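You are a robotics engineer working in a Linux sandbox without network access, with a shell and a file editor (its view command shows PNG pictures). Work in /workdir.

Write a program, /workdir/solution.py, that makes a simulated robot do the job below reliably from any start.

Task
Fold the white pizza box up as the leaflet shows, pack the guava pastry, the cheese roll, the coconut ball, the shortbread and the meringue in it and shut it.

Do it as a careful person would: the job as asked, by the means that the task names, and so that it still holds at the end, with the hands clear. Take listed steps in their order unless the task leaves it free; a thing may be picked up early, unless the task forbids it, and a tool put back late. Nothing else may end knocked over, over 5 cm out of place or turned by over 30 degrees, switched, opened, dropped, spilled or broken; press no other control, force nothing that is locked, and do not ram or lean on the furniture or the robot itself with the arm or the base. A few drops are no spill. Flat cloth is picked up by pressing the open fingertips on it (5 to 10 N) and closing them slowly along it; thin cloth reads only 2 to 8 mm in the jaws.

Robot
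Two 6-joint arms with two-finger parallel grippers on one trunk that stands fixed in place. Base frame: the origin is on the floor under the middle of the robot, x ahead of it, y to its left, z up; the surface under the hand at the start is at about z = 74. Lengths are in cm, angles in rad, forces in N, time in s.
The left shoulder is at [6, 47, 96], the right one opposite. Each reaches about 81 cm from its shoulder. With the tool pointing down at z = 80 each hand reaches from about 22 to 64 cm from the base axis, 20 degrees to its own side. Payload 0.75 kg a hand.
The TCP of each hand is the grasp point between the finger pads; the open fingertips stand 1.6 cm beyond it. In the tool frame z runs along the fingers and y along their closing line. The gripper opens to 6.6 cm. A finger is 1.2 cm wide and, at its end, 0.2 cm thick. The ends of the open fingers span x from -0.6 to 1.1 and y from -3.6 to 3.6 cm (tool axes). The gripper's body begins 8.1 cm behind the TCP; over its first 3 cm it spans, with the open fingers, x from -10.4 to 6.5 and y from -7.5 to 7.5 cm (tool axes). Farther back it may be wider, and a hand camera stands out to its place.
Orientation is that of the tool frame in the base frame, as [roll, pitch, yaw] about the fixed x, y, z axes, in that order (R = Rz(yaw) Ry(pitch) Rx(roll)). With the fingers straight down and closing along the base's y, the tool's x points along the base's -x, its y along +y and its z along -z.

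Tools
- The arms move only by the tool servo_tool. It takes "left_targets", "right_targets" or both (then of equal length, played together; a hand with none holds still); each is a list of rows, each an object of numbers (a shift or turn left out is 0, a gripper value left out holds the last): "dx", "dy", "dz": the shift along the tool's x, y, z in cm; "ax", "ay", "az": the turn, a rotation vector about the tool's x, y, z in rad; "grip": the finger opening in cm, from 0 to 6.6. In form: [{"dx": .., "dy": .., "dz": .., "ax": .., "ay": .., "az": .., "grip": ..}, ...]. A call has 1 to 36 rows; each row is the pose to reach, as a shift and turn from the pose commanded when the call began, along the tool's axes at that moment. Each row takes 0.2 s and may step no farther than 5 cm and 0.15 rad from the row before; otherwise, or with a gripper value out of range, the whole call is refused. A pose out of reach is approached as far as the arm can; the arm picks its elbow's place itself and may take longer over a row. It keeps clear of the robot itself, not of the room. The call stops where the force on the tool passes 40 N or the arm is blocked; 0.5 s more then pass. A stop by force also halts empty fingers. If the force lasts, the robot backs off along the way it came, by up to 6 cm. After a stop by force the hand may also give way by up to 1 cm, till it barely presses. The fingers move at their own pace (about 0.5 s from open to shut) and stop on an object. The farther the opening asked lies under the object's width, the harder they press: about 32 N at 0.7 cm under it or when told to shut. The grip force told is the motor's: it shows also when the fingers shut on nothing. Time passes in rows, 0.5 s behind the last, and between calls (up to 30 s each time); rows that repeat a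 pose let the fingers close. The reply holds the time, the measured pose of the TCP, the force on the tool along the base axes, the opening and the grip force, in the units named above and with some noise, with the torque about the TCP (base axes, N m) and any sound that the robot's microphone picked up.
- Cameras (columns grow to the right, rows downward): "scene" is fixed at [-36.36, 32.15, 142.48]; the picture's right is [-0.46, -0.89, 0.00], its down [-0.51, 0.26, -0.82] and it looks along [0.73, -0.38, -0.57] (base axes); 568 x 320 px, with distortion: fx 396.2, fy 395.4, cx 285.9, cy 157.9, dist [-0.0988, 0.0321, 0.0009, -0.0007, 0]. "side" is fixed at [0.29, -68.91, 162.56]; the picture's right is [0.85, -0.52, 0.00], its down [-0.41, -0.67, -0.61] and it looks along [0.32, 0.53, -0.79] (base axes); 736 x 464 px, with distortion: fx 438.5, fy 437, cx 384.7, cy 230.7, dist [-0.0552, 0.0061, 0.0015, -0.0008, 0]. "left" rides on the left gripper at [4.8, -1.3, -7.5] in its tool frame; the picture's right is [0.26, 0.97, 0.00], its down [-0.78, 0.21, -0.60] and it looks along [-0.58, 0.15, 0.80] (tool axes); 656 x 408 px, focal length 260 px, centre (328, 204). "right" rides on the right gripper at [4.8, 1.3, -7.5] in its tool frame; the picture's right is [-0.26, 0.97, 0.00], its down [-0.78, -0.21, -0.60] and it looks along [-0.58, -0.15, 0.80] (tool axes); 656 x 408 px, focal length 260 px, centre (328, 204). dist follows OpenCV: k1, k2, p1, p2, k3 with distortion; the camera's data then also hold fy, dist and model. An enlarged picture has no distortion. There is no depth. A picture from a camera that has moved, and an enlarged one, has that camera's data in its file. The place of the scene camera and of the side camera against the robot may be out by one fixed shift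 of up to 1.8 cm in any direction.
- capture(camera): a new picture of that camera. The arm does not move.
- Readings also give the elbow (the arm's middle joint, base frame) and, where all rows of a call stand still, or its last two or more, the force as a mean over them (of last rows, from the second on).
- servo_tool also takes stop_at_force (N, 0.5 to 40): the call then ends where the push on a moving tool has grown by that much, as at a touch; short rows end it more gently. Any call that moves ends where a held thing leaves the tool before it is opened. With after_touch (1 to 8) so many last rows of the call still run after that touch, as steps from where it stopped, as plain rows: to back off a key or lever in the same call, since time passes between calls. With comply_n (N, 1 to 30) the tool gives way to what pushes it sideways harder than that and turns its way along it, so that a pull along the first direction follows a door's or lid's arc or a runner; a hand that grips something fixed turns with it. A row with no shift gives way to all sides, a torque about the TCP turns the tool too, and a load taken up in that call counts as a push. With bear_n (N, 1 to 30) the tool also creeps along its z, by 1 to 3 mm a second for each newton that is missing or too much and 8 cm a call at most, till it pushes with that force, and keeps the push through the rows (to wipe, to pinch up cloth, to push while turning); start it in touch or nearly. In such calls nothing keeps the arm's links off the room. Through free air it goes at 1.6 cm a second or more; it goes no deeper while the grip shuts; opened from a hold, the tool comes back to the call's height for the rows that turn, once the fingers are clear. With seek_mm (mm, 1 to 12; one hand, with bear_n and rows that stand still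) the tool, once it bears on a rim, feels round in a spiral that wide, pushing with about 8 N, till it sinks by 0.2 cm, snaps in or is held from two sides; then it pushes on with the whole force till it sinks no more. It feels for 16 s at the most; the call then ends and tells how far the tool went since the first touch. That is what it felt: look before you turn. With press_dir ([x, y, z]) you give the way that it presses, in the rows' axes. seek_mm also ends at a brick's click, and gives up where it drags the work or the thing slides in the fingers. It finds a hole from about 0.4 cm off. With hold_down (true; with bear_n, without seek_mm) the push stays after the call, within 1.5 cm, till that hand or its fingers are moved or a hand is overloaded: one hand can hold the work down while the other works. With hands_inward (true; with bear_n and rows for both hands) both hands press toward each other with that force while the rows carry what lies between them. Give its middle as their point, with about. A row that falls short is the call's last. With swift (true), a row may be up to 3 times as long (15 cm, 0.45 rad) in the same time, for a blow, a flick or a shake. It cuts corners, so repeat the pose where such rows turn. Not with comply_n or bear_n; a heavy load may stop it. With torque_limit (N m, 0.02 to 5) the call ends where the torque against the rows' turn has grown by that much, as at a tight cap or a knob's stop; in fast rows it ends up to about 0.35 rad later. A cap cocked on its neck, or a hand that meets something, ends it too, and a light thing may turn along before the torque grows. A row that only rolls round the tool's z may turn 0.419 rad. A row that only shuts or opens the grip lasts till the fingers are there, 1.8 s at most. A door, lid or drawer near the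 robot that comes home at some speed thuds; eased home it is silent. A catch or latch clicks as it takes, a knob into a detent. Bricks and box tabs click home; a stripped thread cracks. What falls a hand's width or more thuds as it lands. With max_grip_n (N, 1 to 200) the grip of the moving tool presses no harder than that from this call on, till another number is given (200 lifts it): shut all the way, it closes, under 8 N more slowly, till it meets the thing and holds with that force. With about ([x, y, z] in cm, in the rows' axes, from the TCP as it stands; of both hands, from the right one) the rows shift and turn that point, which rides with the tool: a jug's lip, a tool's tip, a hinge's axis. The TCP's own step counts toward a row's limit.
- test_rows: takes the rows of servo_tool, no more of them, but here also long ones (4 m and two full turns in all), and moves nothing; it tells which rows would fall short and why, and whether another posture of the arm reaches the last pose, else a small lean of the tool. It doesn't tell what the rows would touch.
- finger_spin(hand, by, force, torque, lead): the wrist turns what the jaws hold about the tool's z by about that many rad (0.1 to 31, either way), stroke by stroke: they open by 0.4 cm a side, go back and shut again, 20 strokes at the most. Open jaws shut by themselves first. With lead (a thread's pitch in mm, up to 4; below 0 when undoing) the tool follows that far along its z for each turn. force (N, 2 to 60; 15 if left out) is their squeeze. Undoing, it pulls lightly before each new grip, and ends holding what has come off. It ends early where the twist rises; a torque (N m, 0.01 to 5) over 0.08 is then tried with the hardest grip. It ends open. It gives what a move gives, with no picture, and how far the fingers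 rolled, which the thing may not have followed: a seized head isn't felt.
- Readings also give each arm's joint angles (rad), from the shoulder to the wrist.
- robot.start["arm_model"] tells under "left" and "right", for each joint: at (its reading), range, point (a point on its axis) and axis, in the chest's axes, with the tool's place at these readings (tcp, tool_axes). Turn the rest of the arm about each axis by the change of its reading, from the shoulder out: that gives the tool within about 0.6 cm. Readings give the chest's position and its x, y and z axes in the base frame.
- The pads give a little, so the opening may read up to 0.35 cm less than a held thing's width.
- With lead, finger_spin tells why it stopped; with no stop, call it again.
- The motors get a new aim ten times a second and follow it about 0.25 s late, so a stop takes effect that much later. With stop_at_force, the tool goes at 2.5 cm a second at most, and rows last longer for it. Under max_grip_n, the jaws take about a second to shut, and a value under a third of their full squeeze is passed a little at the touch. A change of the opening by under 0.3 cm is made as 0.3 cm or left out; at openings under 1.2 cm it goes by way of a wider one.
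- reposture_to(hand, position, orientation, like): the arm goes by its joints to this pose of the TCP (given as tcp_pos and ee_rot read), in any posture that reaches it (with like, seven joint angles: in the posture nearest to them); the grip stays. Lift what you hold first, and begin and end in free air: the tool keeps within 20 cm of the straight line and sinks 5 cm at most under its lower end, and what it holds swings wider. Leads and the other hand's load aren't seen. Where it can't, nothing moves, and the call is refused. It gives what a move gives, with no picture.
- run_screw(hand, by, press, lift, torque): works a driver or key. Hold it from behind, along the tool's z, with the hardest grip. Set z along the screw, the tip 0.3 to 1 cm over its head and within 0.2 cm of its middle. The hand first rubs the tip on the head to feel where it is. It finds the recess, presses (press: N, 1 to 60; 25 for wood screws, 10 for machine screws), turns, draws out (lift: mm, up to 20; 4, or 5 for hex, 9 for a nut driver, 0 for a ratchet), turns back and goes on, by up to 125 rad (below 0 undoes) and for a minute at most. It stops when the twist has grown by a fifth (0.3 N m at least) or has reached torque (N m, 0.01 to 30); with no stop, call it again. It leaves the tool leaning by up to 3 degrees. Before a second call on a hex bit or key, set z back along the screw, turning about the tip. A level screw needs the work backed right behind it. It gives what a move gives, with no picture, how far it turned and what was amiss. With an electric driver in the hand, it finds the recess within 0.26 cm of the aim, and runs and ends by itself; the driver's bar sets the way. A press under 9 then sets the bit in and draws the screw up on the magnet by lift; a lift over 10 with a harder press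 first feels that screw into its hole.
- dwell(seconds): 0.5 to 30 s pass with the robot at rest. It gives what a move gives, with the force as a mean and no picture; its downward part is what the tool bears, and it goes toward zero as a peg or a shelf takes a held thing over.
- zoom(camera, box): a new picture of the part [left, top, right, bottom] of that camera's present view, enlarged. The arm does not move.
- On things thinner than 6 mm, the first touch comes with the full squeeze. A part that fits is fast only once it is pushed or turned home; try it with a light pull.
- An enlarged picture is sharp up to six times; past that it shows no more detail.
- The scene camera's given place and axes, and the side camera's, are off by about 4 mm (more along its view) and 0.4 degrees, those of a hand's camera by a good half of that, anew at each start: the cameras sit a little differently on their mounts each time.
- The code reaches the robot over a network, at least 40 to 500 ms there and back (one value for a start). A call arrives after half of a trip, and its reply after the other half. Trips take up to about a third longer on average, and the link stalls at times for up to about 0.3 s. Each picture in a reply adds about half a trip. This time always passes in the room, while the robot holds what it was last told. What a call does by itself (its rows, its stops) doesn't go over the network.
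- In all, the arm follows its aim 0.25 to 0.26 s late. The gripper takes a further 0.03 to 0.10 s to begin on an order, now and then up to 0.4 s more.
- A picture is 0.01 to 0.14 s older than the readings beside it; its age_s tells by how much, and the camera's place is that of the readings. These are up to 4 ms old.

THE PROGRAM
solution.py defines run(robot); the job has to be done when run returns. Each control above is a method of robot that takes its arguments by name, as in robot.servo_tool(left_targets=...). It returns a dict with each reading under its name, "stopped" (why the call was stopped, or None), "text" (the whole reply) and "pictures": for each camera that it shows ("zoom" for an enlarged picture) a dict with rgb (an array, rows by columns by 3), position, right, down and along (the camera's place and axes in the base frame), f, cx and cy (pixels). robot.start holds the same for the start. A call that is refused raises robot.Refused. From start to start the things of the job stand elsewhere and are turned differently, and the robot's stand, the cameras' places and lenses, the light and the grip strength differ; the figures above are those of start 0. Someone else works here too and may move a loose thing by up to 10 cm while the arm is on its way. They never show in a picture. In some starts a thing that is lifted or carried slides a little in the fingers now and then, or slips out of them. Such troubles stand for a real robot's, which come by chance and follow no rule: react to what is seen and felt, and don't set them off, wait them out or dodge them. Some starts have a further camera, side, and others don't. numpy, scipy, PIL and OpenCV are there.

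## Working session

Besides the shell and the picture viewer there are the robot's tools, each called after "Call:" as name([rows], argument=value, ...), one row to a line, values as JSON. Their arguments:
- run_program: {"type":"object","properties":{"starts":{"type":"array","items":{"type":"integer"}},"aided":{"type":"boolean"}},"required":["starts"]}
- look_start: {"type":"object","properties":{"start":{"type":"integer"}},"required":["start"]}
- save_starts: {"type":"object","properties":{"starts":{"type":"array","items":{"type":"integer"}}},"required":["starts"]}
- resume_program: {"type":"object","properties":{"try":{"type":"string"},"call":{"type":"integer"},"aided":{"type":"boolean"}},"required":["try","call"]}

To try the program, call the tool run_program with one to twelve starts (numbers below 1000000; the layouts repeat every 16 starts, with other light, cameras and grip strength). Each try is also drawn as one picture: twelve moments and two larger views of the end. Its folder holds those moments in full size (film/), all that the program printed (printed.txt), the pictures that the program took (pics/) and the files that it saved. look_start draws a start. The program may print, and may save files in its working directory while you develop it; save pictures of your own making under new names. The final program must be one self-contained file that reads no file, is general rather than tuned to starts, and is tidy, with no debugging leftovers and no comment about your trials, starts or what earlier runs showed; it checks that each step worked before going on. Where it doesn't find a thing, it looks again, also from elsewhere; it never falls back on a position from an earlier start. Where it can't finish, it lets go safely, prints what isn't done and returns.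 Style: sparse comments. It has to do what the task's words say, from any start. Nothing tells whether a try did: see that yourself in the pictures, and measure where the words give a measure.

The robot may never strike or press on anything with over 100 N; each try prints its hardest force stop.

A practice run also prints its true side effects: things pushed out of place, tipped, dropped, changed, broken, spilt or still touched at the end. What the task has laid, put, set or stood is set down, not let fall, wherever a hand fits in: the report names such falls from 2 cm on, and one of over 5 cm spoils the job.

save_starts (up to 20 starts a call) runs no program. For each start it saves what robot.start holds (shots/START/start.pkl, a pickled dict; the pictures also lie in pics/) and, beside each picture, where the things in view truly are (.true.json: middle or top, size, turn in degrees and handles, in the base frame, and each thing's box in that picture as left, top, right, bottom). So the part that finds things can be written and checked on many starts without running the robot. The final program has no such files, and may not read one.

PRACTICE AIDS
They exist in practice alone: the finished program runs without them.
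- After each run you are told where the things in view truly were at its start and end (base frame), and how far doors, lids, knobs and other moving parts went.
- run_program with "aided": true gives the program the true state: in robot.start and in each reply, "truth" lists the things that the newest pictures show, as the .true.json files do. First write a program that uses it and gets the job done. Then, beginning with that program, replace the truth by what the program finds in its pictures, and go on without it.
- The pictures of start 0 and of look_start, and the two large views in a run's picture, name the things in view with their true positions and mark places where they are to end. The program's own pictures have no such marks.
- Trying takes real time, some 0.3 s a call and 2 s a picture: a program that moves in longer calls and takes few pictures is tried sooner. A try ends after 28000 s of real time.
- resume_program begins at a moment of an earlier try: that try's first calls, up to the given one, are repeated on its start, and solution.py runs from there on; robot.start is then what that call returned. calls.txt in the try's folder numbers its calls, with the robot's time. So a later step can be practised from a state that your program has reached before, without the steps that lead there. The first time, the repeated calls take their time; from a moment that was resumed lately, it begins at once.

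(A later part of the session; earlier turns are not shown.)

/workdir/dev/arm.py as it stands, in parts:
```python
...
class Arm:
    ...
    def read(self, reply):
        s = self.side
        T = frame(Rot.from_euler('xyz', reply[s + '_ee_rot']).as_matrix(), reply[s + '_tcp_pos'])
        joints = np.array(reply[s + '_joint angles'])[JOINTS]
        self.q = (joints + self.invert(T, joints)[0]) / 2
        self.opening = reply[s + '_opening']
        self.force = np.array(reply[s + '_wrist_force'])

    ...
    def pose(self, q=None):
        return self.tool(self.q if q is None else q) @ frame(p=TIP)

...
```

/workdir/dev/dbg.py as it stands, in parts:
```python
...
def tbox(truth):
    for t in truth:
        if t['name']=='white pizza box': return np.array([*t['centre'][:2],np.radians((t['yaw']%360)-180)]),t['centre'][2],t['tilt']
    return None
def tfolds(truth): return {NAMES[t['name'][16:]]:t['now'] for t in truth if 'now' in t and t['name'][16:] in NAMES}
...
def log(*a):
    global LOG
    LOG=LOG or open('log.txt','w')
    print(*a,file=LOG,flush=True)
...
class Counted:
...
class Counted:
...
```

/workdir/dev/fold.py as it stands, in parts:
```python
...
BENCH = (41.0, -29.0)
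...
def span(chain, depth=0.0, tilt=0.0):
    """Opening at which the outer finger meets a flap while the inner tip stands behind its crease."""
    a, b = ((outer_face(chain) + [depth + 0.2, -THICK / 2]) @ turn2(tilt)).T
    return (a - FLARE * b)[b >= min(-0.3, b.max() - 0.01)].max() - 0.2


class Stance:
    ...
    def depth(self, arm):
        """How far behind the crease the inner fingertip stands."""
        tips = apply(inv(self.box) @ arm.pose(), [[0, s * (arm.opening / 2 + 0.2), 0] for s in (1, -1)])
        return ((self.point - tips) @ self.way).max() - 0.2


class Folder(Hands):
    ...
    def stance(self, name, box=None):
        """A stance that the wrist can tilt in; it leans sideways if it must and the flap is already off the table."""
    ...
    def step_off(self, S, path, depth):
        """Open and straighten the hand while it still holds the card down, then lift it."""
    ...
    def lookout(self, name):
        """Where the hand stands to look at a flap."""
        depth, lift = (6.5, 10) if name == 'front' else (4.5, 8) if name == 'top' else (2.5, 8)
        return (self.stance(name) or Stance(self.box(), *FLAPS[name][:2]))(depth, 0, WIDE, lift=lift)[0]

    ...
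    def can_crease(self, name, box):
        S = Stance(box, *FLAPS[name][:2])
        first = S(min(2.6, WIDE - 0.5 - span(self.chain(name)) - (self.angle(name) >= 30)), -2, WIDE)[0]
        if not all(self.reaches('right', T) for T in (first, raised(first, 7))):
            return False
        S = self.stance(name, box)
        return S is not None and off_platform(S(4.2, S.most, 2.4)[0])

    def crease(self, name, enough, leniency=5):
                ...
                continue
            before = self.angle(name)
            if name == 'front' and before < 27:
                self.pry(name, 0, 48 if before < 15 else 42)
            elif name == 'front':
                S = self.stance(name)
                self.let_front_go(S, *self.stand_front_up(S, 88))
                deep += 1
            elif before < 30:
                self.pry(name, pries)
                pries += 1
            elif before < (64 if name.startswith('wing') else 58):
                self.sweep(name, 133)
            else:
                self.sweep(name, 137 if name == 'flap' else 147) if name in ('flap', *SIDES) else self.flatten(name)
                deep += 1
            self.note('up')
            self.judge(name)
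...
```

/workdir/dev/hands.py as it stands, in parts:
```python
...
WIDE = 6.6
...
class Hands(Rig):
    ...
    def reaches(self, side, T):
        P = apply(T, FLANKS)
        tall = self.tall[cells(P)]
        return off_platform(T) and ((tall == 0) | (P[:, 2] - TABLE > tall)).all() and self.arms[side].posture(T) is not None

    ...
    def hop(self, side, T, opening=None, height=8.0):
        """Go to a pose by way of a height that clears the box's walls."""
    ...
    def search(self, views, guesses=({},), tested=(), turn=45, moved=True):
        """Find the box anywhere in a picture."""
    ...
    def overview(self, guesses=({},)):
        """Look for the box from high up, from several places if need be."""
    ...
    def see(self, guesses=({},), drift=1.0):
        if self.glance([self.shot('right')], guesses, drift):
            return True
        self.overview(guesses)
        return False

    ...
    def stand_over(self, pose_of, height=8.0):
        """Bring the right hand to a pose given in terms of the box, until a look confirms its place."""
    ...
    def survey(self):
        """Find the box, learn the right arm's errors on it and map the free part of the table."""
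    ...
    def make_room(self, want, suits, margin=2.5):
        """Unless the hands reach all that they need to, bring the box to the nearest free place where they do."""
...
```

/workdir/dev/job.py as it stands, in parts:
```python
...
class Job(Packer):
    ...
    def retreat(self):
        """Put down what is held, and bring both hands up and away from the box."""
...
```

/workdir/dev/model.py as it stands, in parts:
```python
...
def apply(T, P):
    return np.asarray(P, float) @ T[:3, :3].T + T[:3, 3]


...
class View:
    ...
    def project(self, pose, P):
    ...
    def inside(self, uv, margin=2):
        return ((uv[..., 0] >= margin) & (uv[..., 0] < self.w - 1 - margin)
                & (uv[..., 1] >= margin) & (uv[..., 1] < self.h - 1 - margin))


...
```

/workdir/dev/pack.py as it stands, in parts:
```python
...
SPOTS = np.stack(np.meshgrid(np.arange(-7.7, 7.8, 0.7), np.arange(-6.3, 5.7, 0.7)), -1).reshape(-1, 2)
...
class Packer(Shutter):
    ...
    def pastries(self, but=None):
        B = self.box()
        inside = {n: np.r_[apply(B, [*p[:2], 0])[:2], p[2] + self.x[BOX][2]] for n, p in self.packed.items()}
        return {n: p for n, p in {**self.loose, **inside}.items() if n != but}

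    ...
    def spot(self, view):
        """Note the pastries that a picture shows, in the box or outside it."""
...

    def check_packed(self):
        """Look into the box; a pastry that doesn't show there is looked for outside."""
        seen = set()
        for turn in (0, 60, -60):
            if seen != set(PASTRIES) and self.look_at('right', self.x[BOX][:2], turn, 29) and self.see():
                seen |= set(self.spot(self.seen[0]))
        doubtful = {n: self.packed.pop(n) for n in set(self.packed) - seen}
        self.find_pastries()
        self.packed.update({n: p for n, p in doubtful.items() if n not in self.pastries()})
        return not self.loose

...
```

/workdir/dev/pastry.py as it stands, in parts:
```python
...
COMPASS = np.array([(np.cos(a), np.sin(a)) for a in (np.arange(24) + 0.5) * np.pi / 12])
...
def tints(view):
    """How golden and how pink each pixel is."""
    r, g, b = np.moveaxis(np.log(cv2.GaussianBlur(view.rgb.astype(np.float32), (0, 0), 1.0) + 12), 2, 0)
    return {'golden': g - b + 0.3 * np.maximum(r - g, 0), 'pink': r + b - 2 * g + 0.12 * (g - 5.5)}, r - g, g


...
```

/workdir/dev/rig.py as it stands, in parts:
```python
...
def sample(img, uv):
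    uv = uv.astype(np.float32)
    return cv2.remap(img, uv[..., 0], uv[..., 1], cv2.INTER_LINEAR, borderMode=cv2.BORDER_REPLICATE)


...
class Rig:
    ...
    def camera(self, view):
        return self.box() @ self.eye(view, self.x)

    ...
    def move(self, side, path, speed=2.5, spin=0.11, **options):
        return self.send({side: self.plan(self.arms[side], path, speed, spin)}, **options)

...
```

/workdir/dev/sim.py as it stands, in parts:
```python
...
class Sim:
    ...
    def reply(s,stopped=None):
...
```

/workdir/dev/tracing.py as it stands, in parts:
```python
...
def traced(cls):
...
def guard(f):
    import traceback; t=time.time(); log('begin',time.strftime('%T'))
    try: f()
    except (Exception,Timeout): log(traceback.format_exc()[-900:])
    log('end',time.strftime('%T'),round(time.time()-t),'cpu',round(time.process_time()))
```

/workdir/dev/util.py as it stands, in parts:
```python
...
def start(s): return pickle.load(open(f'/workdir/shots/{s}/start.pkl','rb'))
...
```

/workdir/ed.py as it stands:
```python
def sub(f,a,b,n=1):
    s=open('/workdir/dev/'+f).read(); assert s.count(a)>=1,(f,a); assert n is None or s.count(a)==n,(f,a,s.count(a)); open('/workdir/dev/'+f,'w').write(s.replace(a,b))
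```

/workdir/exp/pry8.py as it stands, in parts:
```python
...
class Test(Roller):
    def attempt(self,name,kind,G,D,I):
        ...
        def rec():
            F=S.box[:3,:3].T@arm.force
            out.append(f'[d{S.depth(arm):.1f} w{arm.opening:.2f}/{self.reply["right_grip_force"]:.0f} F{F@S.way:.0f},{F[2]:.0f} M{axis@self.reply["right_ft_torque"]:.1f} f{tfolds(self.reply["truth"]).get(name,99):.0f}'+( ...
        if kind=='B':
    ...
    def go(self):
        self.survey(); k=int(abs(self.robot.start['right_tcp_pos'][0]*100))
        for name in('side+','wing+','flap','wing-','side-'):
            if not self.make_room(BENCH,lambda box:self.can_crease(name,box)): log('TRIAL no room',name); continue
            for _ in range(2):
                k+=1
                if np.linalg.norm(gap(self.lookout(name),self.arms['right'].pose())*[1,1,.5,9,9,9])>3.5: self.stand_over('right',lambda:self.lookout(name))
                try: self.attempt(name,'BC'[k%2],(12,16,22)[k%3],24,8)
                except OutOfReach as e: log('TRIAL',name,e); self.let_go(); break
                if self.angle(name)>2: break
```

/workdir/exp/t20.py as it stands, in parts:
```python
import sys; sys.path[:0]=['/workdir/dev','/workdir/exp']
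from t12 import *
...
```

```bash
cd /workdir; cat > st.py <<'E'
import re,sys
# compact stroke list: st.py RUN a b
run,a,b=sys.argv[1],int(sys.argv[2]),int(sys.argv[3]); n=0; out=[]; keys=sys.argv[4].split(',')
def tf(l): return ' '.join(k[0]+k[-1]+m[1] for k in keys for m in [re.search(r' '+re.escape(k)+r'=(-?\d+(?:!-?\d+)?)',l)] if m)
for l in open(f'runs/{run}/log.txt'):
    m=re.search(r'#(\d+)',l); n=int(m[1]) if m else n
    if not a<=n<=b: continue
    s=l.strip(); w=s.split()[0]
    if w in('ok','NO'):
        if w=='NO' or tf(s): out.append(f'[{w} {tf(s)}]')
    elif w in('tilt','sweep','flatten','ear','raised','dragged','carried','DONE','TROUBLE'): out.append(f'\n'*(w in('DONE','TROUBLE'))+f'{w[:4]}#{n}({tf(s)})'+('STOP' if 'topped' in s else ''))
    elif w=='up': out.append(f'>{tf(s)}')
print(' '.join(out))
E
python3 st.py 059_start93 268 443 wing-,wing+,flap; python3 st.py 059_start94 244 392 wing-,wing+,flap;  python3 st.py 059_start89 302 415 wing-,wing+,flap
```

```text
DONE#268() drag#272() carr#278() tilt#283(w-71) >w-34 [ok w-35] swee#287(w-78)STOP >w-55 [ok w-54] swee#294(w-136) >w-69 [ok w-69] flat#300(w-172) >w-94 [ok w-93] carr#310(w-94) carr#318(w-94) tilt#323(w-94) >w-94 [ok w+-1] tilt#328(w-93) >w-93 [ok w+-0] tilt#333(w-93) >w-93 [ok w+0] tilt#338(w-93) >w-93 [ok w-93 w+-1] tilt#343(w-93) >w-93 [ok w-93 w+0] tilt#348(w-93) >w-93 [ok w-93 w+-3!0] tilt#353(w-93) >w-93 [ok w-93 w+-0] tilt#358(w-93) >w-93 [ok w-93 w+-1] tilt#363(w-93) >w-93 [ok w-93 w+-1] tilt#368(w-93 w+28) >w-93 w+8 [ok w-93 w+10] [ok w-93] drag#375() [ok w-93] [ok w-91 w+7] tilt#382(w-93 w+43) >w-93 w+17 [ok w+21!17] [ok w+18] tilt#389(w-93 w+96)STOP >w-93 w+44 [NO w+90!44] [ok w-32!93 w+45] swee#394(w-93 w+135) >w-93 w+72 [ok w-32!93 w+72] flat#400(w-93 w+172) >w-93 w+94 [ok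 w-32!93 w+94] [ok w-32!93] tilt#409(w-93 w+94 fp63) >w-93 w+94 fp30 [ok w-32!93 fp29] tilt#414(w-93 w+94 fp120) >w-93 w+94 fp61 [ok w-93 fp64!61] swee#420(w-93 w+94 fp137) >w-93 w+94 fp73 [ok fp75] ear#428() ear#434(w-93)STOP ear#440(w-93) 
DONE#443(w-93)

DONE#244() carr#249() tilt#254() > [ok w-1] tilt#259(w-67) >w-32 [ok w-33] swee#263(w-32)STOP >w-24 [ok w-24] tilt#270(w-114) >w-57 [ok w-58] swee#274(w-137) >w-72 [ok w-71] flat#281(w-172) >w-94 [ok w-93] tilt#290(w-94) >w-94 [ok w+-0] tilt#295(w-94) >w-94 [ok w+-0] tilt#300(w-94) >w-94 [ok w+-0] tilt#305(w-94) >w-94 [ok w+-1] tilt#310(w-94) >w-94 [ok w+-0] tilt#315(w-94) >w-94 [ok w+-1] tilt#320(w-94) >w-94 [ok w+1] tilt#325(w-94) >w-94 [ok w+1] tilt#330(w-94 w+6) >w-94 w+6 [ok w-93 w+3] tilt#335(w-94 w+42) >w-94 w+18 [ok w-93 w+16] tilt#340(w-94 w+87) >w-94 w+43 [ok w-93 w+45] swee#345(w-94 w+138) >w-94 w+73 [ok w-93 w+73] flat#352(w-94 w+172) >w-94 w+96 [ok w-93 w+96] [ok w-93] tilt#361(w-94 w+96 fp2) >w-94 w+96 fp3 [ok w-93 fp3] tilt#366(w-94 w+96 fp55) >w-94 w+96 fp25 [ok w-93 fp24] tilt#371(w-94 w+96 fp115) >w-94 w+96 fp60 [ok w-93 fp59] swee#375(w-94 w+96 fp142) >w-94 w+96 fp74 [ok w-93 fp76] ear#383(w+96) ear#389(w-94) 
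DONE#392(w-94)

DONE#302() carr#307() tilt#312() > [ok w-1] tilt#317(w-32)STOP >w-32 [ok w-33] swee#321(w-33)STOP >w-33 [ok w-32] swee#328(w-33)STOP >w-32 [ok w-32] swee#335(w-33)STOP >w-17 [ok w-17] tilt#342(w-102) >w-51 [ok w-51] swee#346(w-136) >w-73 [ok w-72] flat#352(w-172) >w-94 [ok w-94] carr#362(w-94) tilt#367(w-94 w+40) >w-94 w+16 [ok w+14] [ok w+16] tilt#374(w-94 w+91) >w-94 w+47 [ok w+48] swee#379(w-94 w+137) >w-94 w+74 [ok w+75] flat#385(w-94 w+172) >w-94 w+95 [ok w+95] tilt#394(w-94 w+95 fp70) >w-94 w+95 fp34 [ok fp33] swee#398(w-94 w+95 fp137) >w-94 w+95 fp73 [ok fp74] [ok w+96] ear#406() [ok w+95] ear#412(w-94) 
DONE#415(w-94)
```

```bash
cd /workdir; grep -h "topped" runs/059_start*/log.txt | grep -v "held thing" | sed -E 's/ (side|fear|bear|top|inner|front)[-+]?=[0-9]+//g' | cut -c1-330; grep -n "topped" runs/059_start89/log.txt | cut -c1-100
```

```text
sweep 2.8 133 #249 t619 r (-13.8 -24.9 0.4) (-7.6 -24.9 0.3) e(0.0 0.0 0.0) F(2 1 0) w6.16/0 box(41.7 -28.8 0.0 0.1 0.0) wing-=32 stopped in row 17 (right hand): the force on the tool passed its limit at 40 N (the readings are from after th
sweep 2.9 133 #248 t670 r (-12.9 -24.6 0.3) (-7.4 -24.6 0.3) e(0.0 0.0 0.0) F(1 -0 3) w5.50/0 box(40.9 -28.6 0.0 0.1 0.0) wing-=50 stopped in row 13 (right hand): the force on the tool passed its limit at 40 N (the readings are from after th
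sweep 2.8 133 #254 t650 r (-13.8 -24.9 0.3) (-7.8 -24.9 0.2) e(0.0 0.0 0.0) F(3 1 1) w6.03/0 box(42.1 -28.5 1.0 0.1 0.0) wing-=32 stopped in row 16 (right hand): the force on the tool passed its limit at 40 N (the readings are from after th
tilt      #249 t650 r (-14.6 -23.3 0.4) (-8.4 -23.3 0.3) e(0.0 0.0 0.0) F(0 -0 7) w6.20/7 box(41.9 -28.9 0.0 0.1 0.0) wing-=6 stopped in row 4 (right hand): the force on the tool passed its limit at 40 N (the readings are from after the
tilt      #254 t661 r (-14.5 -26.5 0.3) (-8.3 -26.5 0.4) e(0.0 0.0 0.0) F(-1 -0 7) w6.16/9 box(42.1 -29.0 0.0 0.1 0.0) wing-=6 stopped in row 3 (right hand): the force on the tool passed its limit at 40 N (the readings are from after the
sweep 2.8 133 #321 t881 r (-13.9 -25.0 0.4) (-7.7 -25.0 0.3) e(0.0 0.0 0.0) F(1 1 2) w6.15/0 box(41.8 -28.3 0.0 0.0 0.0) wing-=33 stopped in row 17 (right hand): the force on the tool passed its limit at 40 N (the readings are from after th
sweep 2.8 133 #328 t901 r (-13.9 -24.9 0.4) (-7.5 -24.9 0.3) e(0.0 0.0 0.0) F(3 1 6) w6.42/0 box(42.5 -28.2 2.0 0.1 0.0) wing-=33 stopped in row 16 (right hand): the force on the tool passed its limit at 40 N (the readings are from after th
sweep 2.8 133 #335 t921 r (-13.9 -25.0 0.4) (-7.4 -25.0 0.2) e(0.0 0.0 0.0) F(0 1 5) w6.55/0 box(43.2 -28.0 3.0 0.1 0.0) wing-=33 stopped in row 16 (right hand): the force on the tool passed its limit at 40 N (the readings are from after th
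sweep 2.8 133 #247 t624 r (-13.8 -25.0 0.5) (-7.7 -25.0 0.3) e(0.0 0.0 0.0) F(1 -0 7) w6.15/5 box(42.3 -28.8 1.0 0.1 0.0) wing-=33 stopped in row 16 (right hand): the force on the tool passed its limit at 40 N (the readings are from after th
sweep 2.8 133 #254 t642 r (-13.9 -25.0 0.4) (-7.4 -25.0 0.3) e(0.0 0.0 0.0) F(0 1 6) w6.55/0 box(42.8 -28.9 1.0 0.1 0.0) wing-=33 stopped in row 16 (right hand): the force on the tool passed its limit at 40 N (the readings are from after th
sweep 2.9 133 #287 t736 r (-11.2 -24.8 0.3) (-7.7 -24.8 0.2) e(0.0 0.0 0.0) F(-0 1 7) w3.54/2 box(39.2 -33.8 0.0 0.1 0.0) wing-=78 stopped in row 19 (right hand): the force on the tool passed its limit at 40 N (the readings are from after th
ear       #434 t1149 r (-5.2 -7.9 0.2) (-7.7 -9.7 0.6) e(0.0 0.0 0.0) F(2 1 2) w3.06/0 box(33.4 -30.9 -7.0 0.0 0.0) wing-=93 stopped in row 15 (right hand): the force on the tool passed its limit at 40 N (the readings are from after th
sweep 2.8 133 #263 t708 r (-13.5 -24.6 0.4) (-7.5 -24.6 0.3) e(0.0 0.0 0.0) F(4 -0 -1) w5.96/0 box(40.9 -28.9 -1.0 0.1 0.0) wing-=32 stopped in row 17 (right hand): the force on the tool passed its limit at 40 N (the readings are from after th
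tilt      #248 t661 r (-14.6 -24.7 0.2) (-8.1 -24.7 0.4) e(0.0 0.0 0.0) F(-1 1 6) w6.53/0 box(41.0 -30.0 -2.0 0.1 0.0) stopped in row 3 (right hand): the force on the tool passed its limit at 40 N (the readings are from after the
tilt      #253 t672 r (-14.8 -23.5 0.3) (-8.3 -23.5 0.4) e(0.0 0.0 0.0) F(-1 0 9) w6.50/0 box(41.3 -30.0 -2.0 0.1 0.0) stopped in row 3 (right hand): the force on the tool passed its limit at 40 N (the readings are from after the
sweep 2.8 133 #262 t698 r (-13.6 -25.1 0.4) (-7.7 -25.2 0.4) e(0.0 0.0 0.0) F(-0 1 5) w5.90/1 box(42.4 -29.5 1.0 0.1 0.0) wing-=32 stopped in row 14 (right hand): the force on the tool passed its limit at 41 N (the readings are from after th
sweep 2.7 133 #269 t719 r (-14.0 -25.3 0.6) (-7.7 -25.3 0.4) e(0.0 0.0 0.0) F(3 -2 0) w6.27/0 box(43.6 -29.6 1.0 0.1 0.0) wing-=35 stopped in row 16 (right hand): the force on the tool passed its limit at 41 N (the readings are from after th
191:tilt      #317 t870 r (-11.1 -23.4 2.7) (-8.8 -23.4 0.5) e(0.0 0.0 0.0) F(-1 -0 -0) w3.24/0 box(
194:sweep 2.8 133 #321 t881 r (-13.9 -25.0 0.4) (-7.7 -25.0 0.3) e(0.0 0.0 0.0) F(1 1 2) w6.15/0 box
197:sweep 2.8 133 #328 t901 r (-13.9 -24.9 0.4) (-7.5 -24.9 0.3) e(0.0 0.0 0.0) F(3 1 6) w6.42/0 box
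200:sweep 2.8 133 #335 t921 r (-13.9 -25.0 0.4) (-7.4 -25.0 0.2) e(0.0 0.0 0.0) F(0 1 5) w6.55/0 box
```

```bash
cd /workdir; python3 - <<'E'
import re,glob,collections
rows=[]
for r in sorted(glob.glob('runs/05[89]_start*')):
    L=open(r+'/log.txt').read().split('\n'); seq=collections.defaultdict(list)
    for i,l in enumerate(L):
        if l.startswith('close'):
            m=re.search(r'r \(([-\d.]+) ([-\d.]+) ([-\d.]+)\) \(([-\d.]+) ([-\d.]+) ([-\d.]+)\) e\(([^)]*)\) F\(([^)]*)\) w([\d.]+)/(\d+) box\(([-\d.]+) ([-\d.]+)',l)
            if not m: continue
            a=[float(m[k]) for k in range(1,7)]; cx,cy=(a[0]+a[3])/2,(a[1]+a[4])/2
            name=('side' if cy>-12 else 'wing')+('+' if cx>0 else '-') if abs(cx)>6 else 'flap' if cy<0 else 'top' if cy>14.5 else 'front'
            def val(l):
                v=[int(x[1]) for k in ([name,'inner'] if name=='top' else [name]) for x in [re.search(' '+re.escape(k)+r'=(-?\d+)',l)] if x]; return sum(v)
            up=next(x for x in L[i:] if x.startswith('up'))
            prev=next((x for x in L[:i][::-1] if x.startswith(('up','DONE','carried','dragged'))),'')
            if val(prev)<4 and name!='front': seq[name].append(val(up))
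    print(r[7:].replace('_start',':'),' '.join(f'{n}'+str(v).replace(' ','') for n,v in seq.items()))
E
```

```text
8:64 side+[4] side-[2,26] top[15] wing-[20] wing+[14] flap[23]
8:65 side+[27] side-[25] top[17] wing-[3,27] wing+[15] flap[32]
8:67 side+[12] side-[25] top[14] wing-[27] wing+[14] flap[32]
8:68 side+[26] side-[28] top[17] wing-[34] wing+[0,13] flap[33]
8:70 side+[11] side-[5] top[15] wing-[33] wing+[16] flap[33]
8:72 side+[6] side-[0,3,22] top[17] wing-[4] wing+[15] flap[32]
8:73 side+[7] side-[0,20] top[16] wing-[23] wing+[10] flap[18]
8:74 side+[26] side-[27] top[13] wing-[30] wing+[15] flap[34]
8:75 side+[20] side-[22] top[15] wing-[33] wing+[15] flap[33]
8:76 side+[7] side-[0,4] top[17] wing-[34] wing+[0,0,0,3,13] flap[34]
8:77 side+[9] side-[26] top[14] wing-[35] wing+[15] flap[33]
8:79 side+[4] side-[27] top[3,13] wing-[0,34] wing+[0,0,0,0,0,0,0,0,0,0,0,0,0,0,0,0,0,0,0,0,0,0,0,0,0,0,0,0,0,0,0,0,0,0,0,0,0,0,0,0,0,0,4] flap[32]
9:80 side+[24] side-[4] top[17] wing-[0,34] wing+[2,14] flap[34]
9:81 side+[20] side-[26] top[17] wing-[32] wing+[13] flap[33]
9:83 side+[12] side-[28] top[17] wing-[29] wing+[13] flap[31]
9:84 side+[22] side-[23] top[17] wing-[29] wing+[12] flap[25]
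9:86 side+[19] side-[26] top[17] wing-[35] wing+[0,15] flap[34]
9:87 side+[26] side-[3,26] top[15] wing-[31] wing+[15] flap[33]
9:88 side+[12] side-[11] top[16] wing-[0,3,3,30] wing+[13] flap[3,35]
9:89 side+[7] side-[3,26] top[15] wing-[0,32] wing+[16] flap[34]
9:91 side+[24] side-[17] top[17] wing-[0,33] wing+[15] flap[34]
9:93 side+[5] side-[4] top[0,16] wing-[34] wing+[0,0,0,0,0,0,0,0,0,8,17] flap[30]
9:94 side+[6] side-[2,27] top[16] wing-[0,32] wing+[0,0,0,0,0,0,0,0,6] flap[3,25]
9:95 side+[24] side-[24] top[16] wing-[0,0,30] wing+[21] flap[32]
```

```bash
cd /workdir; cat > wp.py <<'E'
import re,sys
def show(r,most=12):
    L=open('runs/'+r+'/log.txt').read().split('\n'); k=0
    for i,l in enumerate(L):
        if l.startswith('close'):
            m=re.search(r'r \(([-\d.]+) ([-\d.]+) ([-\d.]+)\) \(([-\d.]+) ([-\d.]+) ([-\d.]+)\) e\(([^)]*)\) F\(([^)]*)\) w([\d.]+)/(\d+) box\(([-\d.]+) ([-\d.]+) ([-\d.]+)',l)
            if not m or float(m[1])<6 or float(m[2])>-15 or re.search(r'wing\+=([4-9]|\d\d)',l): continue
            t=L[i+1]; n=re.search(r'r \(([-\d.]+) ([-\d.]+) ([-\d.]+)\)( \(([-\d.]+) ([-\d.]+) ([-\d.]+)\))? e\(([^)]*)\) F\(([^)]*)\) w([\d.]+)/(\d+)',t)
            prev=next(x for x in L[:i][::-1] if x.strip().startswith('ok r')); off=re.search(r'off\(([^)]*)',prev)[1]
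            pk=re.search(r'wing\+=(\d+)',t); row=re.search(r'row (\d+)',t)
            k+=1
            if k<=most or pk: print(r[1:].replace('_start',':'),f'box {m[11]} {m[12]} {m[13]} off {off} | {m[1]} {m[3]} {m[4]} {m[6]} F({m[8]}) w{m[9]}/{m[10]} | w{n[10]}/{n[11]} z{n[3]}/{n[7]} F({n[9]}) row{row and row[1]} ->',pk and pk[1])
for r in sys.argv[1:]: show(r,9 if '79' not in r else 5)
E
python3 wp.py 059_start93 059_start94 058_start79 058_start76 059_start81 059_start83 059_start87 059_start91 059_start95 059_start86
```

```text
59:93 box 38.6 -34.1 -1.0 off 0.3 0.6 0.5 | 8.7 0.2 14.7 -0.0 F(7 1 14) w5.93/13 | w3.84/0 z0.2/1.7 F(1 1 26) rowNone -> None
59:93 box 38.5 -34.1 -1.0 off 0.2 0.6 0.5 | 8.7 0.2 14.6 -0.1 F(12 -2 11) w5.93/9 | w4.01/0 z0.2/1.8 F(3 -1 21) rowNone -> None
59:93 box 38.4 -34.1 -1.0 off 0.2 0.6 0.4 | 8.4 0.2 14.6 0.1 F(8 0 12) w6.24/10 | w4.13/0 z0.3/1.9 F(7 1 15) rowNone -> None
59:93 box 37.6 -34.0 -2.0 off 0.2 0.6 0.9 | 8.6 0.2 14.3 -0.1 F(8 -1 9) w5.63/5 | w3.71/0 z0.3/1.7 F(6 -2 19) rowNone -> None
59:93 box 36.8 -33.8 -2.0 off 0.2 0.5 0.4 | 8.1 0.2 14.4 0.0 F(11 -0 11) w6.36/8 | w4.45/0 z0.2/1.7 F(5 0 19) rowNone -> None
59:93 box 35.9 -33.6 -3.0 off 0.2 0.5 0.6 | 8.4 0.2 14.1 -0.1 F(6 1 8) w5.71/5 | w4.05/0 z0.2/1.5 F(2 1 22) rowNone -> None
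59:93 box 34.9 -33.6 -4.0 off 0.2 0.6 0.9 | 8.1 0.3 14.5 0.0 F(10 -1 10) w6.43/10 | w4.57/0 z0.3/1.8 F(5 -1 18) rowNone -> None
59:93 box 34.0 -33.4 -4.0 off 0.1 0.5 0.6 | 8.5 0.3 14.2 -0.0 F(10 -2 7) w5.71/2 | w3.93/0 z0.3/1.4 F(5 -2 16) rowNone -> None
59:93 box 33.1 -33.2 -5.0 off 0.2 0.5 0.6 | 8.4 0.2 14.5 -0.0 F(9 -1 8) w6.10/9 | w4.44/0 z0.2/1.5 F(4 0 19) rowNone -> None
59:93 box 32.4 -33.0 -5.0 off 0.2 0.6 0.3 | 8.5 0.2 14.1 -0.0 F(8 -1 7) w5.63/4 | w5.29/10 z0.3/1.8 F(8 -0 13) rowNone -> 28
59:94 box 41.3 -29.2 0.0 off 1.1 0.3 -0.3 | 8.9 0.3 14.6 0.1 F(8 -1 14) w5.74/7 | w3.56/0 z0.3/1.8 F(-3 2 29) rowNone -> None
59:94 box 41.2 -29.2 0.0 off 1.1 0.3 -0.3 | 8.6 0.3 14.6 0.0 F(8 -1 10) w5.96/11 | w3.67/0 z0.3/1.9 F(5 0 17) rowNone -> None
59:94 box 41.1 -29.1 -1.0 off 1.1 0.2 0.5 | 8.6 0.2 14.6 0.1 F(8 -0 13) w6.07/10 | w3.91/0 z0.3/2.0 F(4 1 19) rowNone -> None
59:94 box 40.7 -29.1 -1.0 off 1.2 0.2 0.3 | 8.9 0.3 14.6 0.0 F(10 -1 11) w5.67/0 | w3.51/0 z0.3/1.8 F(4 0 20) rowNone -> None
59:94 box 40.7 -29.1 -1.0 off 1.2 0.3 0.2 | 8.5 0.2 14.6 0.0 F(11 0 11) w6.05/8 | w4.16/0 z0.4/2.0 F(4 1 20) rowNone -> None
59:94 box 40.6 -29.1 -1.0 off 1.2 0.3 0.1 | 8.8 0.3 14.7 0.0 F(11 -1 11) w5.85/8 | w3.89/0 z0.3/1.8 F(2 1 21) rowNone -> None
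59:94 box 40.5 -29.1 -1.0 off 1.2 0.3 0.1 | 8.4 0.3 14.5 0.1 F(7 -0 11) w6.19/10 | w4.19/0 z0.3/1.9 F(4 1 20) rowNone -> None
59:94 box 40.0 -29.0 -1.0 off 1.3 0.3 -0.5 | 8.5 0.3 14.3 -0.0 F(11 -1 9) w5.83/7 | w3.74/0 z0.3/1.7 F(1 1 21) rowNone -> None
59:94 box 39.6 -29.0 -2.0 off 1.3 0.2 0.0 | 8.4 0.3 14.6 0.1 F(11 -0 12) w6.25/11 | w4.34/0 z0.3/2.0 F(6 1 20) rowNone -> 6
58:79 box 40.8 -29.3 -1.0 off 1.2 0.9 -0.4 | 8.9 0.4 14.7 0.1 F(9 -1 15) w5.81/9 | w3.71/0 z0.4/1.8 F(-4 2 34) rowNone -> None
58:79 box 40.8 -29.3 -1.0 off 1.2 0.9 -0.2 | 8.8 0.4 14.6 0.2 F(4 1 13) w5.75/9 | w3.71/0 z0.4/1.9 F(-0 1 24) rowNone -> None
58:79 box 40.6 -29.2 -1.0 off 1.4 0.8 -0.7 | 8.5 0.4 14.5 0.2 F(5 -1 12) w5.92/13 | w4.01/0 z0.5/2.0 F(3 2 22) rowNone -> None
58:79 box 40.3 -29.1 -1.0 off 1.4 1.0 -1.0 | 8.9 0.4 14.6 0.2 F(11 -3 8) w5.68/0 | w3.74/0 z0.5/1.9 F(7 0 18) rowNone -> None
58:79 box 40.1 -29.1 -2.0 off 1.2 0.9 -0.3 | 8.7 0.4 14.6 0.2 F(9 2 13) w5.95/10 | w3.88/0 z0.5/2.0 F(5 -0 22) rowNone -> None
58:79 box 37.0 -29.2 -4.0 off 1.4 0.8 -0.8 | 8.9 0.4 14.5 0.1 F(9 -0 11) w5.64/0 | w3.60/0 z0.4/1.7 F(4 -0 18) rowNone -> 4
58:76 box 42.1 -28.9 1.0 off -0.4 0.1 -0.6 | 8.9 0.4 14.6 0.2 F(10 -1 15) w5.74/6 | w3.84/0 z0.3/1.6 F(-2 -2 32) rowNone -> None
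58:76 box 42.2 -28.9 1.0 off -0.4 0.1 -0.6 | 9.0 0.3 14.7 0.1 F(8 -1 14) w5.64/0 | w3.72/0 z0.4/1.6 F(-1 -1 30) rowNone -> None
58:76 box 42.2 -28.9 1.0 off -0.4 0.2 -0.6 | 8.7 0.3 14.7 0.2 F(10 -1 12) w5.98/12 | w4.02/0 z0.4/1.7 F(-0 -1 26) rowNone -> None
58:76 box 41.9 -28.8 1.0 off -0.4 0.2 -0.6 | 8.9 0.4 14.4 0.1 F(11 -1 12) w5.58/1 | w3.87/0 z0.3/1.6 F(-0 -0 29) rowNone -> 3
58:76 box 41.7 -28.8 1.0 off -0.3 0.2 0.2 | 8.8 0.4 14.6 0.2 F(8 -0 12) w5.80/8 | w5.49/9 z0.4/2.3 F(8 -0 23) rowNone -> 37
59:81 box 40.7 -29.1 0.0 off -0.1 0.1 -0.3 | 8.6 0.2 14.7 0.0 F(11 -1 12) w6.08/10 | w5.75/9 z0.2/2.3 F(10 1 18) rowNone -> 37
59:83 box 41.0 -28.1 -3.0 off -0.1 -0.9 -1.2 | 8.3 0.0 14.4 -0.2 F(11 -1 9) w6.12/10 | w5.80/10 z0.0/2.0 F(8 -0 20) rowNone -> 36
59:87 box 42.8 -28.5 1.0 off -0.4 -0.2 -0.2 | 8.8 0.2 14.7 -0.0 F(6 0 14) w5.88/10 | w5.51/10 z0.2/2.4 F(9 0 23) rowNone -> 39
59:91 box 43.3 -28.9 1.0 off -0.6 0.2 -0.1 | 8.7 0.3 14.6 0.1 F(11 -1 17) w5.90/13 | w5.53/10 z0.3/2.5 F(7 -0 27) rowNone -> 40
59:95 box 45.3 -29.3 2.0 off 0.2 1.7 1.5 | 8.7 0.5 14.7 0.3 F(11 -1 16) w5.93/8 | w5.36/10 z0.5/3.2 F(3 -1 32) rowNone -> 49
59:86 box 42.3 -28.6 2.0 off 0.5 -0.0 -0.7 | 8.9 0.3 14.7 0.1 F(7 -1 15) w5.76/5 | w3.78/0 z0.3/1.8 F(1 1 26) rowNone -> None
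59:86 box 42.0 -28.6 1.0 off 0.6 -0.0 -0.9 | 8.6 0.3 14.4 0.0 F(7 -0 10) w5.79/6 | w5.41/9 z0.4/2.5 F(11 -1 20) rowNone -> 39
```

```bash
cd /workdir; python3 - <<'E'
from ed import sub
sub('fold.py',"            elif before < 30:\n","            elif before < (41 if name.startswith('wing') else 30):\n")
sub('pack.py','''    def check_packed(self):
''','''    def filled(self, view):
        """The packed pastries whose places show their colour; those that touch have no outlines of their own."""
        eye, tint = self.camera(view), tints(view)[0]['golden']
        floor = np.percentile(sample(tint, view.project(eye, apply(self.box(), np.c_[SPOTS, 0 * SPOTS[:, 0]]))[None]), 30)
        for name in self.packed:
            uv = view.project(eye, np.c_[self.pastries()[name][:2] + COMPASS, np.full(len(COMPASS), TABLE + 1.7)])[None]
            if (view.inside(uv) & (sample(view.hidden, uv) == 0) & (sample(tint, uv) > floor + 0.17)).mean() > 0.6:
                yield name

    def check_packed(self):
''')
sub('pack.py',"seen |= set(self.spot(self.seen[0]))","seen |= {*self.spot(self.seen[0]), *self.filled(self.seen[0])}")
E
cat > solution.py <<'E'
import sys; sys.path[:0]=['/workdir/dev','/workdir/exp']
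from tracing import *
from job import *
import json
def trial(g,name,p):
    S, arm = g.stance(name), g.arms['right']
    S.point += np.cross(S.way, UP) * p['along']
    S.yaw += np.radians(p['yaw']); S.lean=p['lean']
    if p['half']:
        S.yaw += np.pi if S.yaw<0 else -np.pi
        if not all(g.reaches('right',S(2,t,6)[0]) for t in (-3,9)): S.yaw += np.pi if S.yaw<0 else -np.pi; p['half']=0
    reach=span([(name,0)]); tilt=p['tilt']; d=p['d']; w0=min(WIDE,d+reach+0.45); sh=p['share']
    g.hop('right',S(d,tilt,w0,lift=5)[0],w0,5)
    ok = g.move('right', [S(d, tilt, w0, lift=k) for k in (1.1, 0.15)] + [S(d, tilt, w0, down=p['D0'], share=sh)]
                   + [S(d, tilt, reach + d - 0.6, down=p['D0'], inward=2, share=sh)] * 3, 1.5, max_grip_n=p['G'])
    w, d = arm.opening, S.depth(arm); p['w']=w-reach-p['d']; p['g']=g.reply['right_grip_force']; p['dd']=d-p['d']
    tilts=np.arange(tilt+p['step'],8.01,p['step']); tilts=np.r_[tilts,8] if tilts[-1]<7.7 else tilts
    if ok:
        ok=g.move('right', [S(d, t, w - t * t / 2400, down=p['D'], inward=p['I'], grip=max(0, w - p['more'] - t / 25)) for t in tilts], 1.0, 0.09, onward=False)
    p['stop']=(g.reply['stopped'] or '')[:60]; p['peak']=tfolds(g.reply['truth']).get(name); p['w1']=arm.opening-w; p['g1']=g.reply['right_grip_force']
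    d = S.depth(arm)
    g.step_off(S, [S(d, 3, min(WIDE, arm.opening + 1), down=12), S(d, 0, WIDE, down=12)] * ok, d)
def test(g):
    rng=np.random.default_rng(int(abs(g.robot.start['right_tcp_pos'][0]*1000+g.robot.start['right_tcp_pos'][1]*77777)))
    g.survey(); name='wing+'; t0=time.time()
    while time.time()-t0<1700:
        try:
            if abs(g.x[BOX][0]-41)>2.2 or abs(g.x[BOX][1]+29)>3 or not g.can_crease(name,g.box()): g.make_room(BENCH, lambda box: g.can_crease(name, box) and abs(box[0,3]-41)<2)
            if np.linalg.norm(gap(g.lookout(name), g.arms['right'].pose()) * [1, 1, 0.5, 9, 9, 9]) > 3.5: g.stand_over(lambda: g.lookout(name))
            U=rng.uniform
            p=dict(tilt=U(-3.3,-1.0),share=U(0,1.1),G=U(6,18),I=U(0,14),D=U(15,27),D0=U(11,22),along=U(-2.5,2.5),half=int(rng.integers(2)),yaw=float(rng.choice([0,0,-9,9])),lean=float(rng.choice([0,0,0,-5,5])),step=U(1,2.5),d=U(.9,2.3),more=float(rng.choice([.3,1,1])))
            p['rest']=tfolds(g.reply['truth']).get(name); b0=tbox(g.reply['truth']); p['bx']=g.x[BOX][0]
            trial(g,name,p)
            g.hop('right',g.lookout(name),WIDE); g.see(drift=1.0); b1=tbox(g.reply['truth']); p['slid']=b0 and b1 and b1[0][0]-b0[0][0]
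            log('P',json.dumps(p))
        except (Unfinished,OutOfReach) as e: log('E',e); g.retreat(); g.overview()
def run(robot):
    T=traced(Job); T.note=lambda *a:None
    g=T(Counted(robot))
    guard(lambda: test(g))
E
grep -n "def inside" -A4 dev/*.py | head
```

```text
dev/model.py:159:    def inside(self, uv, margin=2):
dev/model.py-160-        return ((uv[..., 0] >= margin) & (uv[..., 0] < self.w - 1 - margin)
dev/model.py-161-                & (uv[..., 1] >= margin) & (uv[..., 1] < self.h - 1 - margin))
dev/model.py-162-
dev/model.py-163-
```

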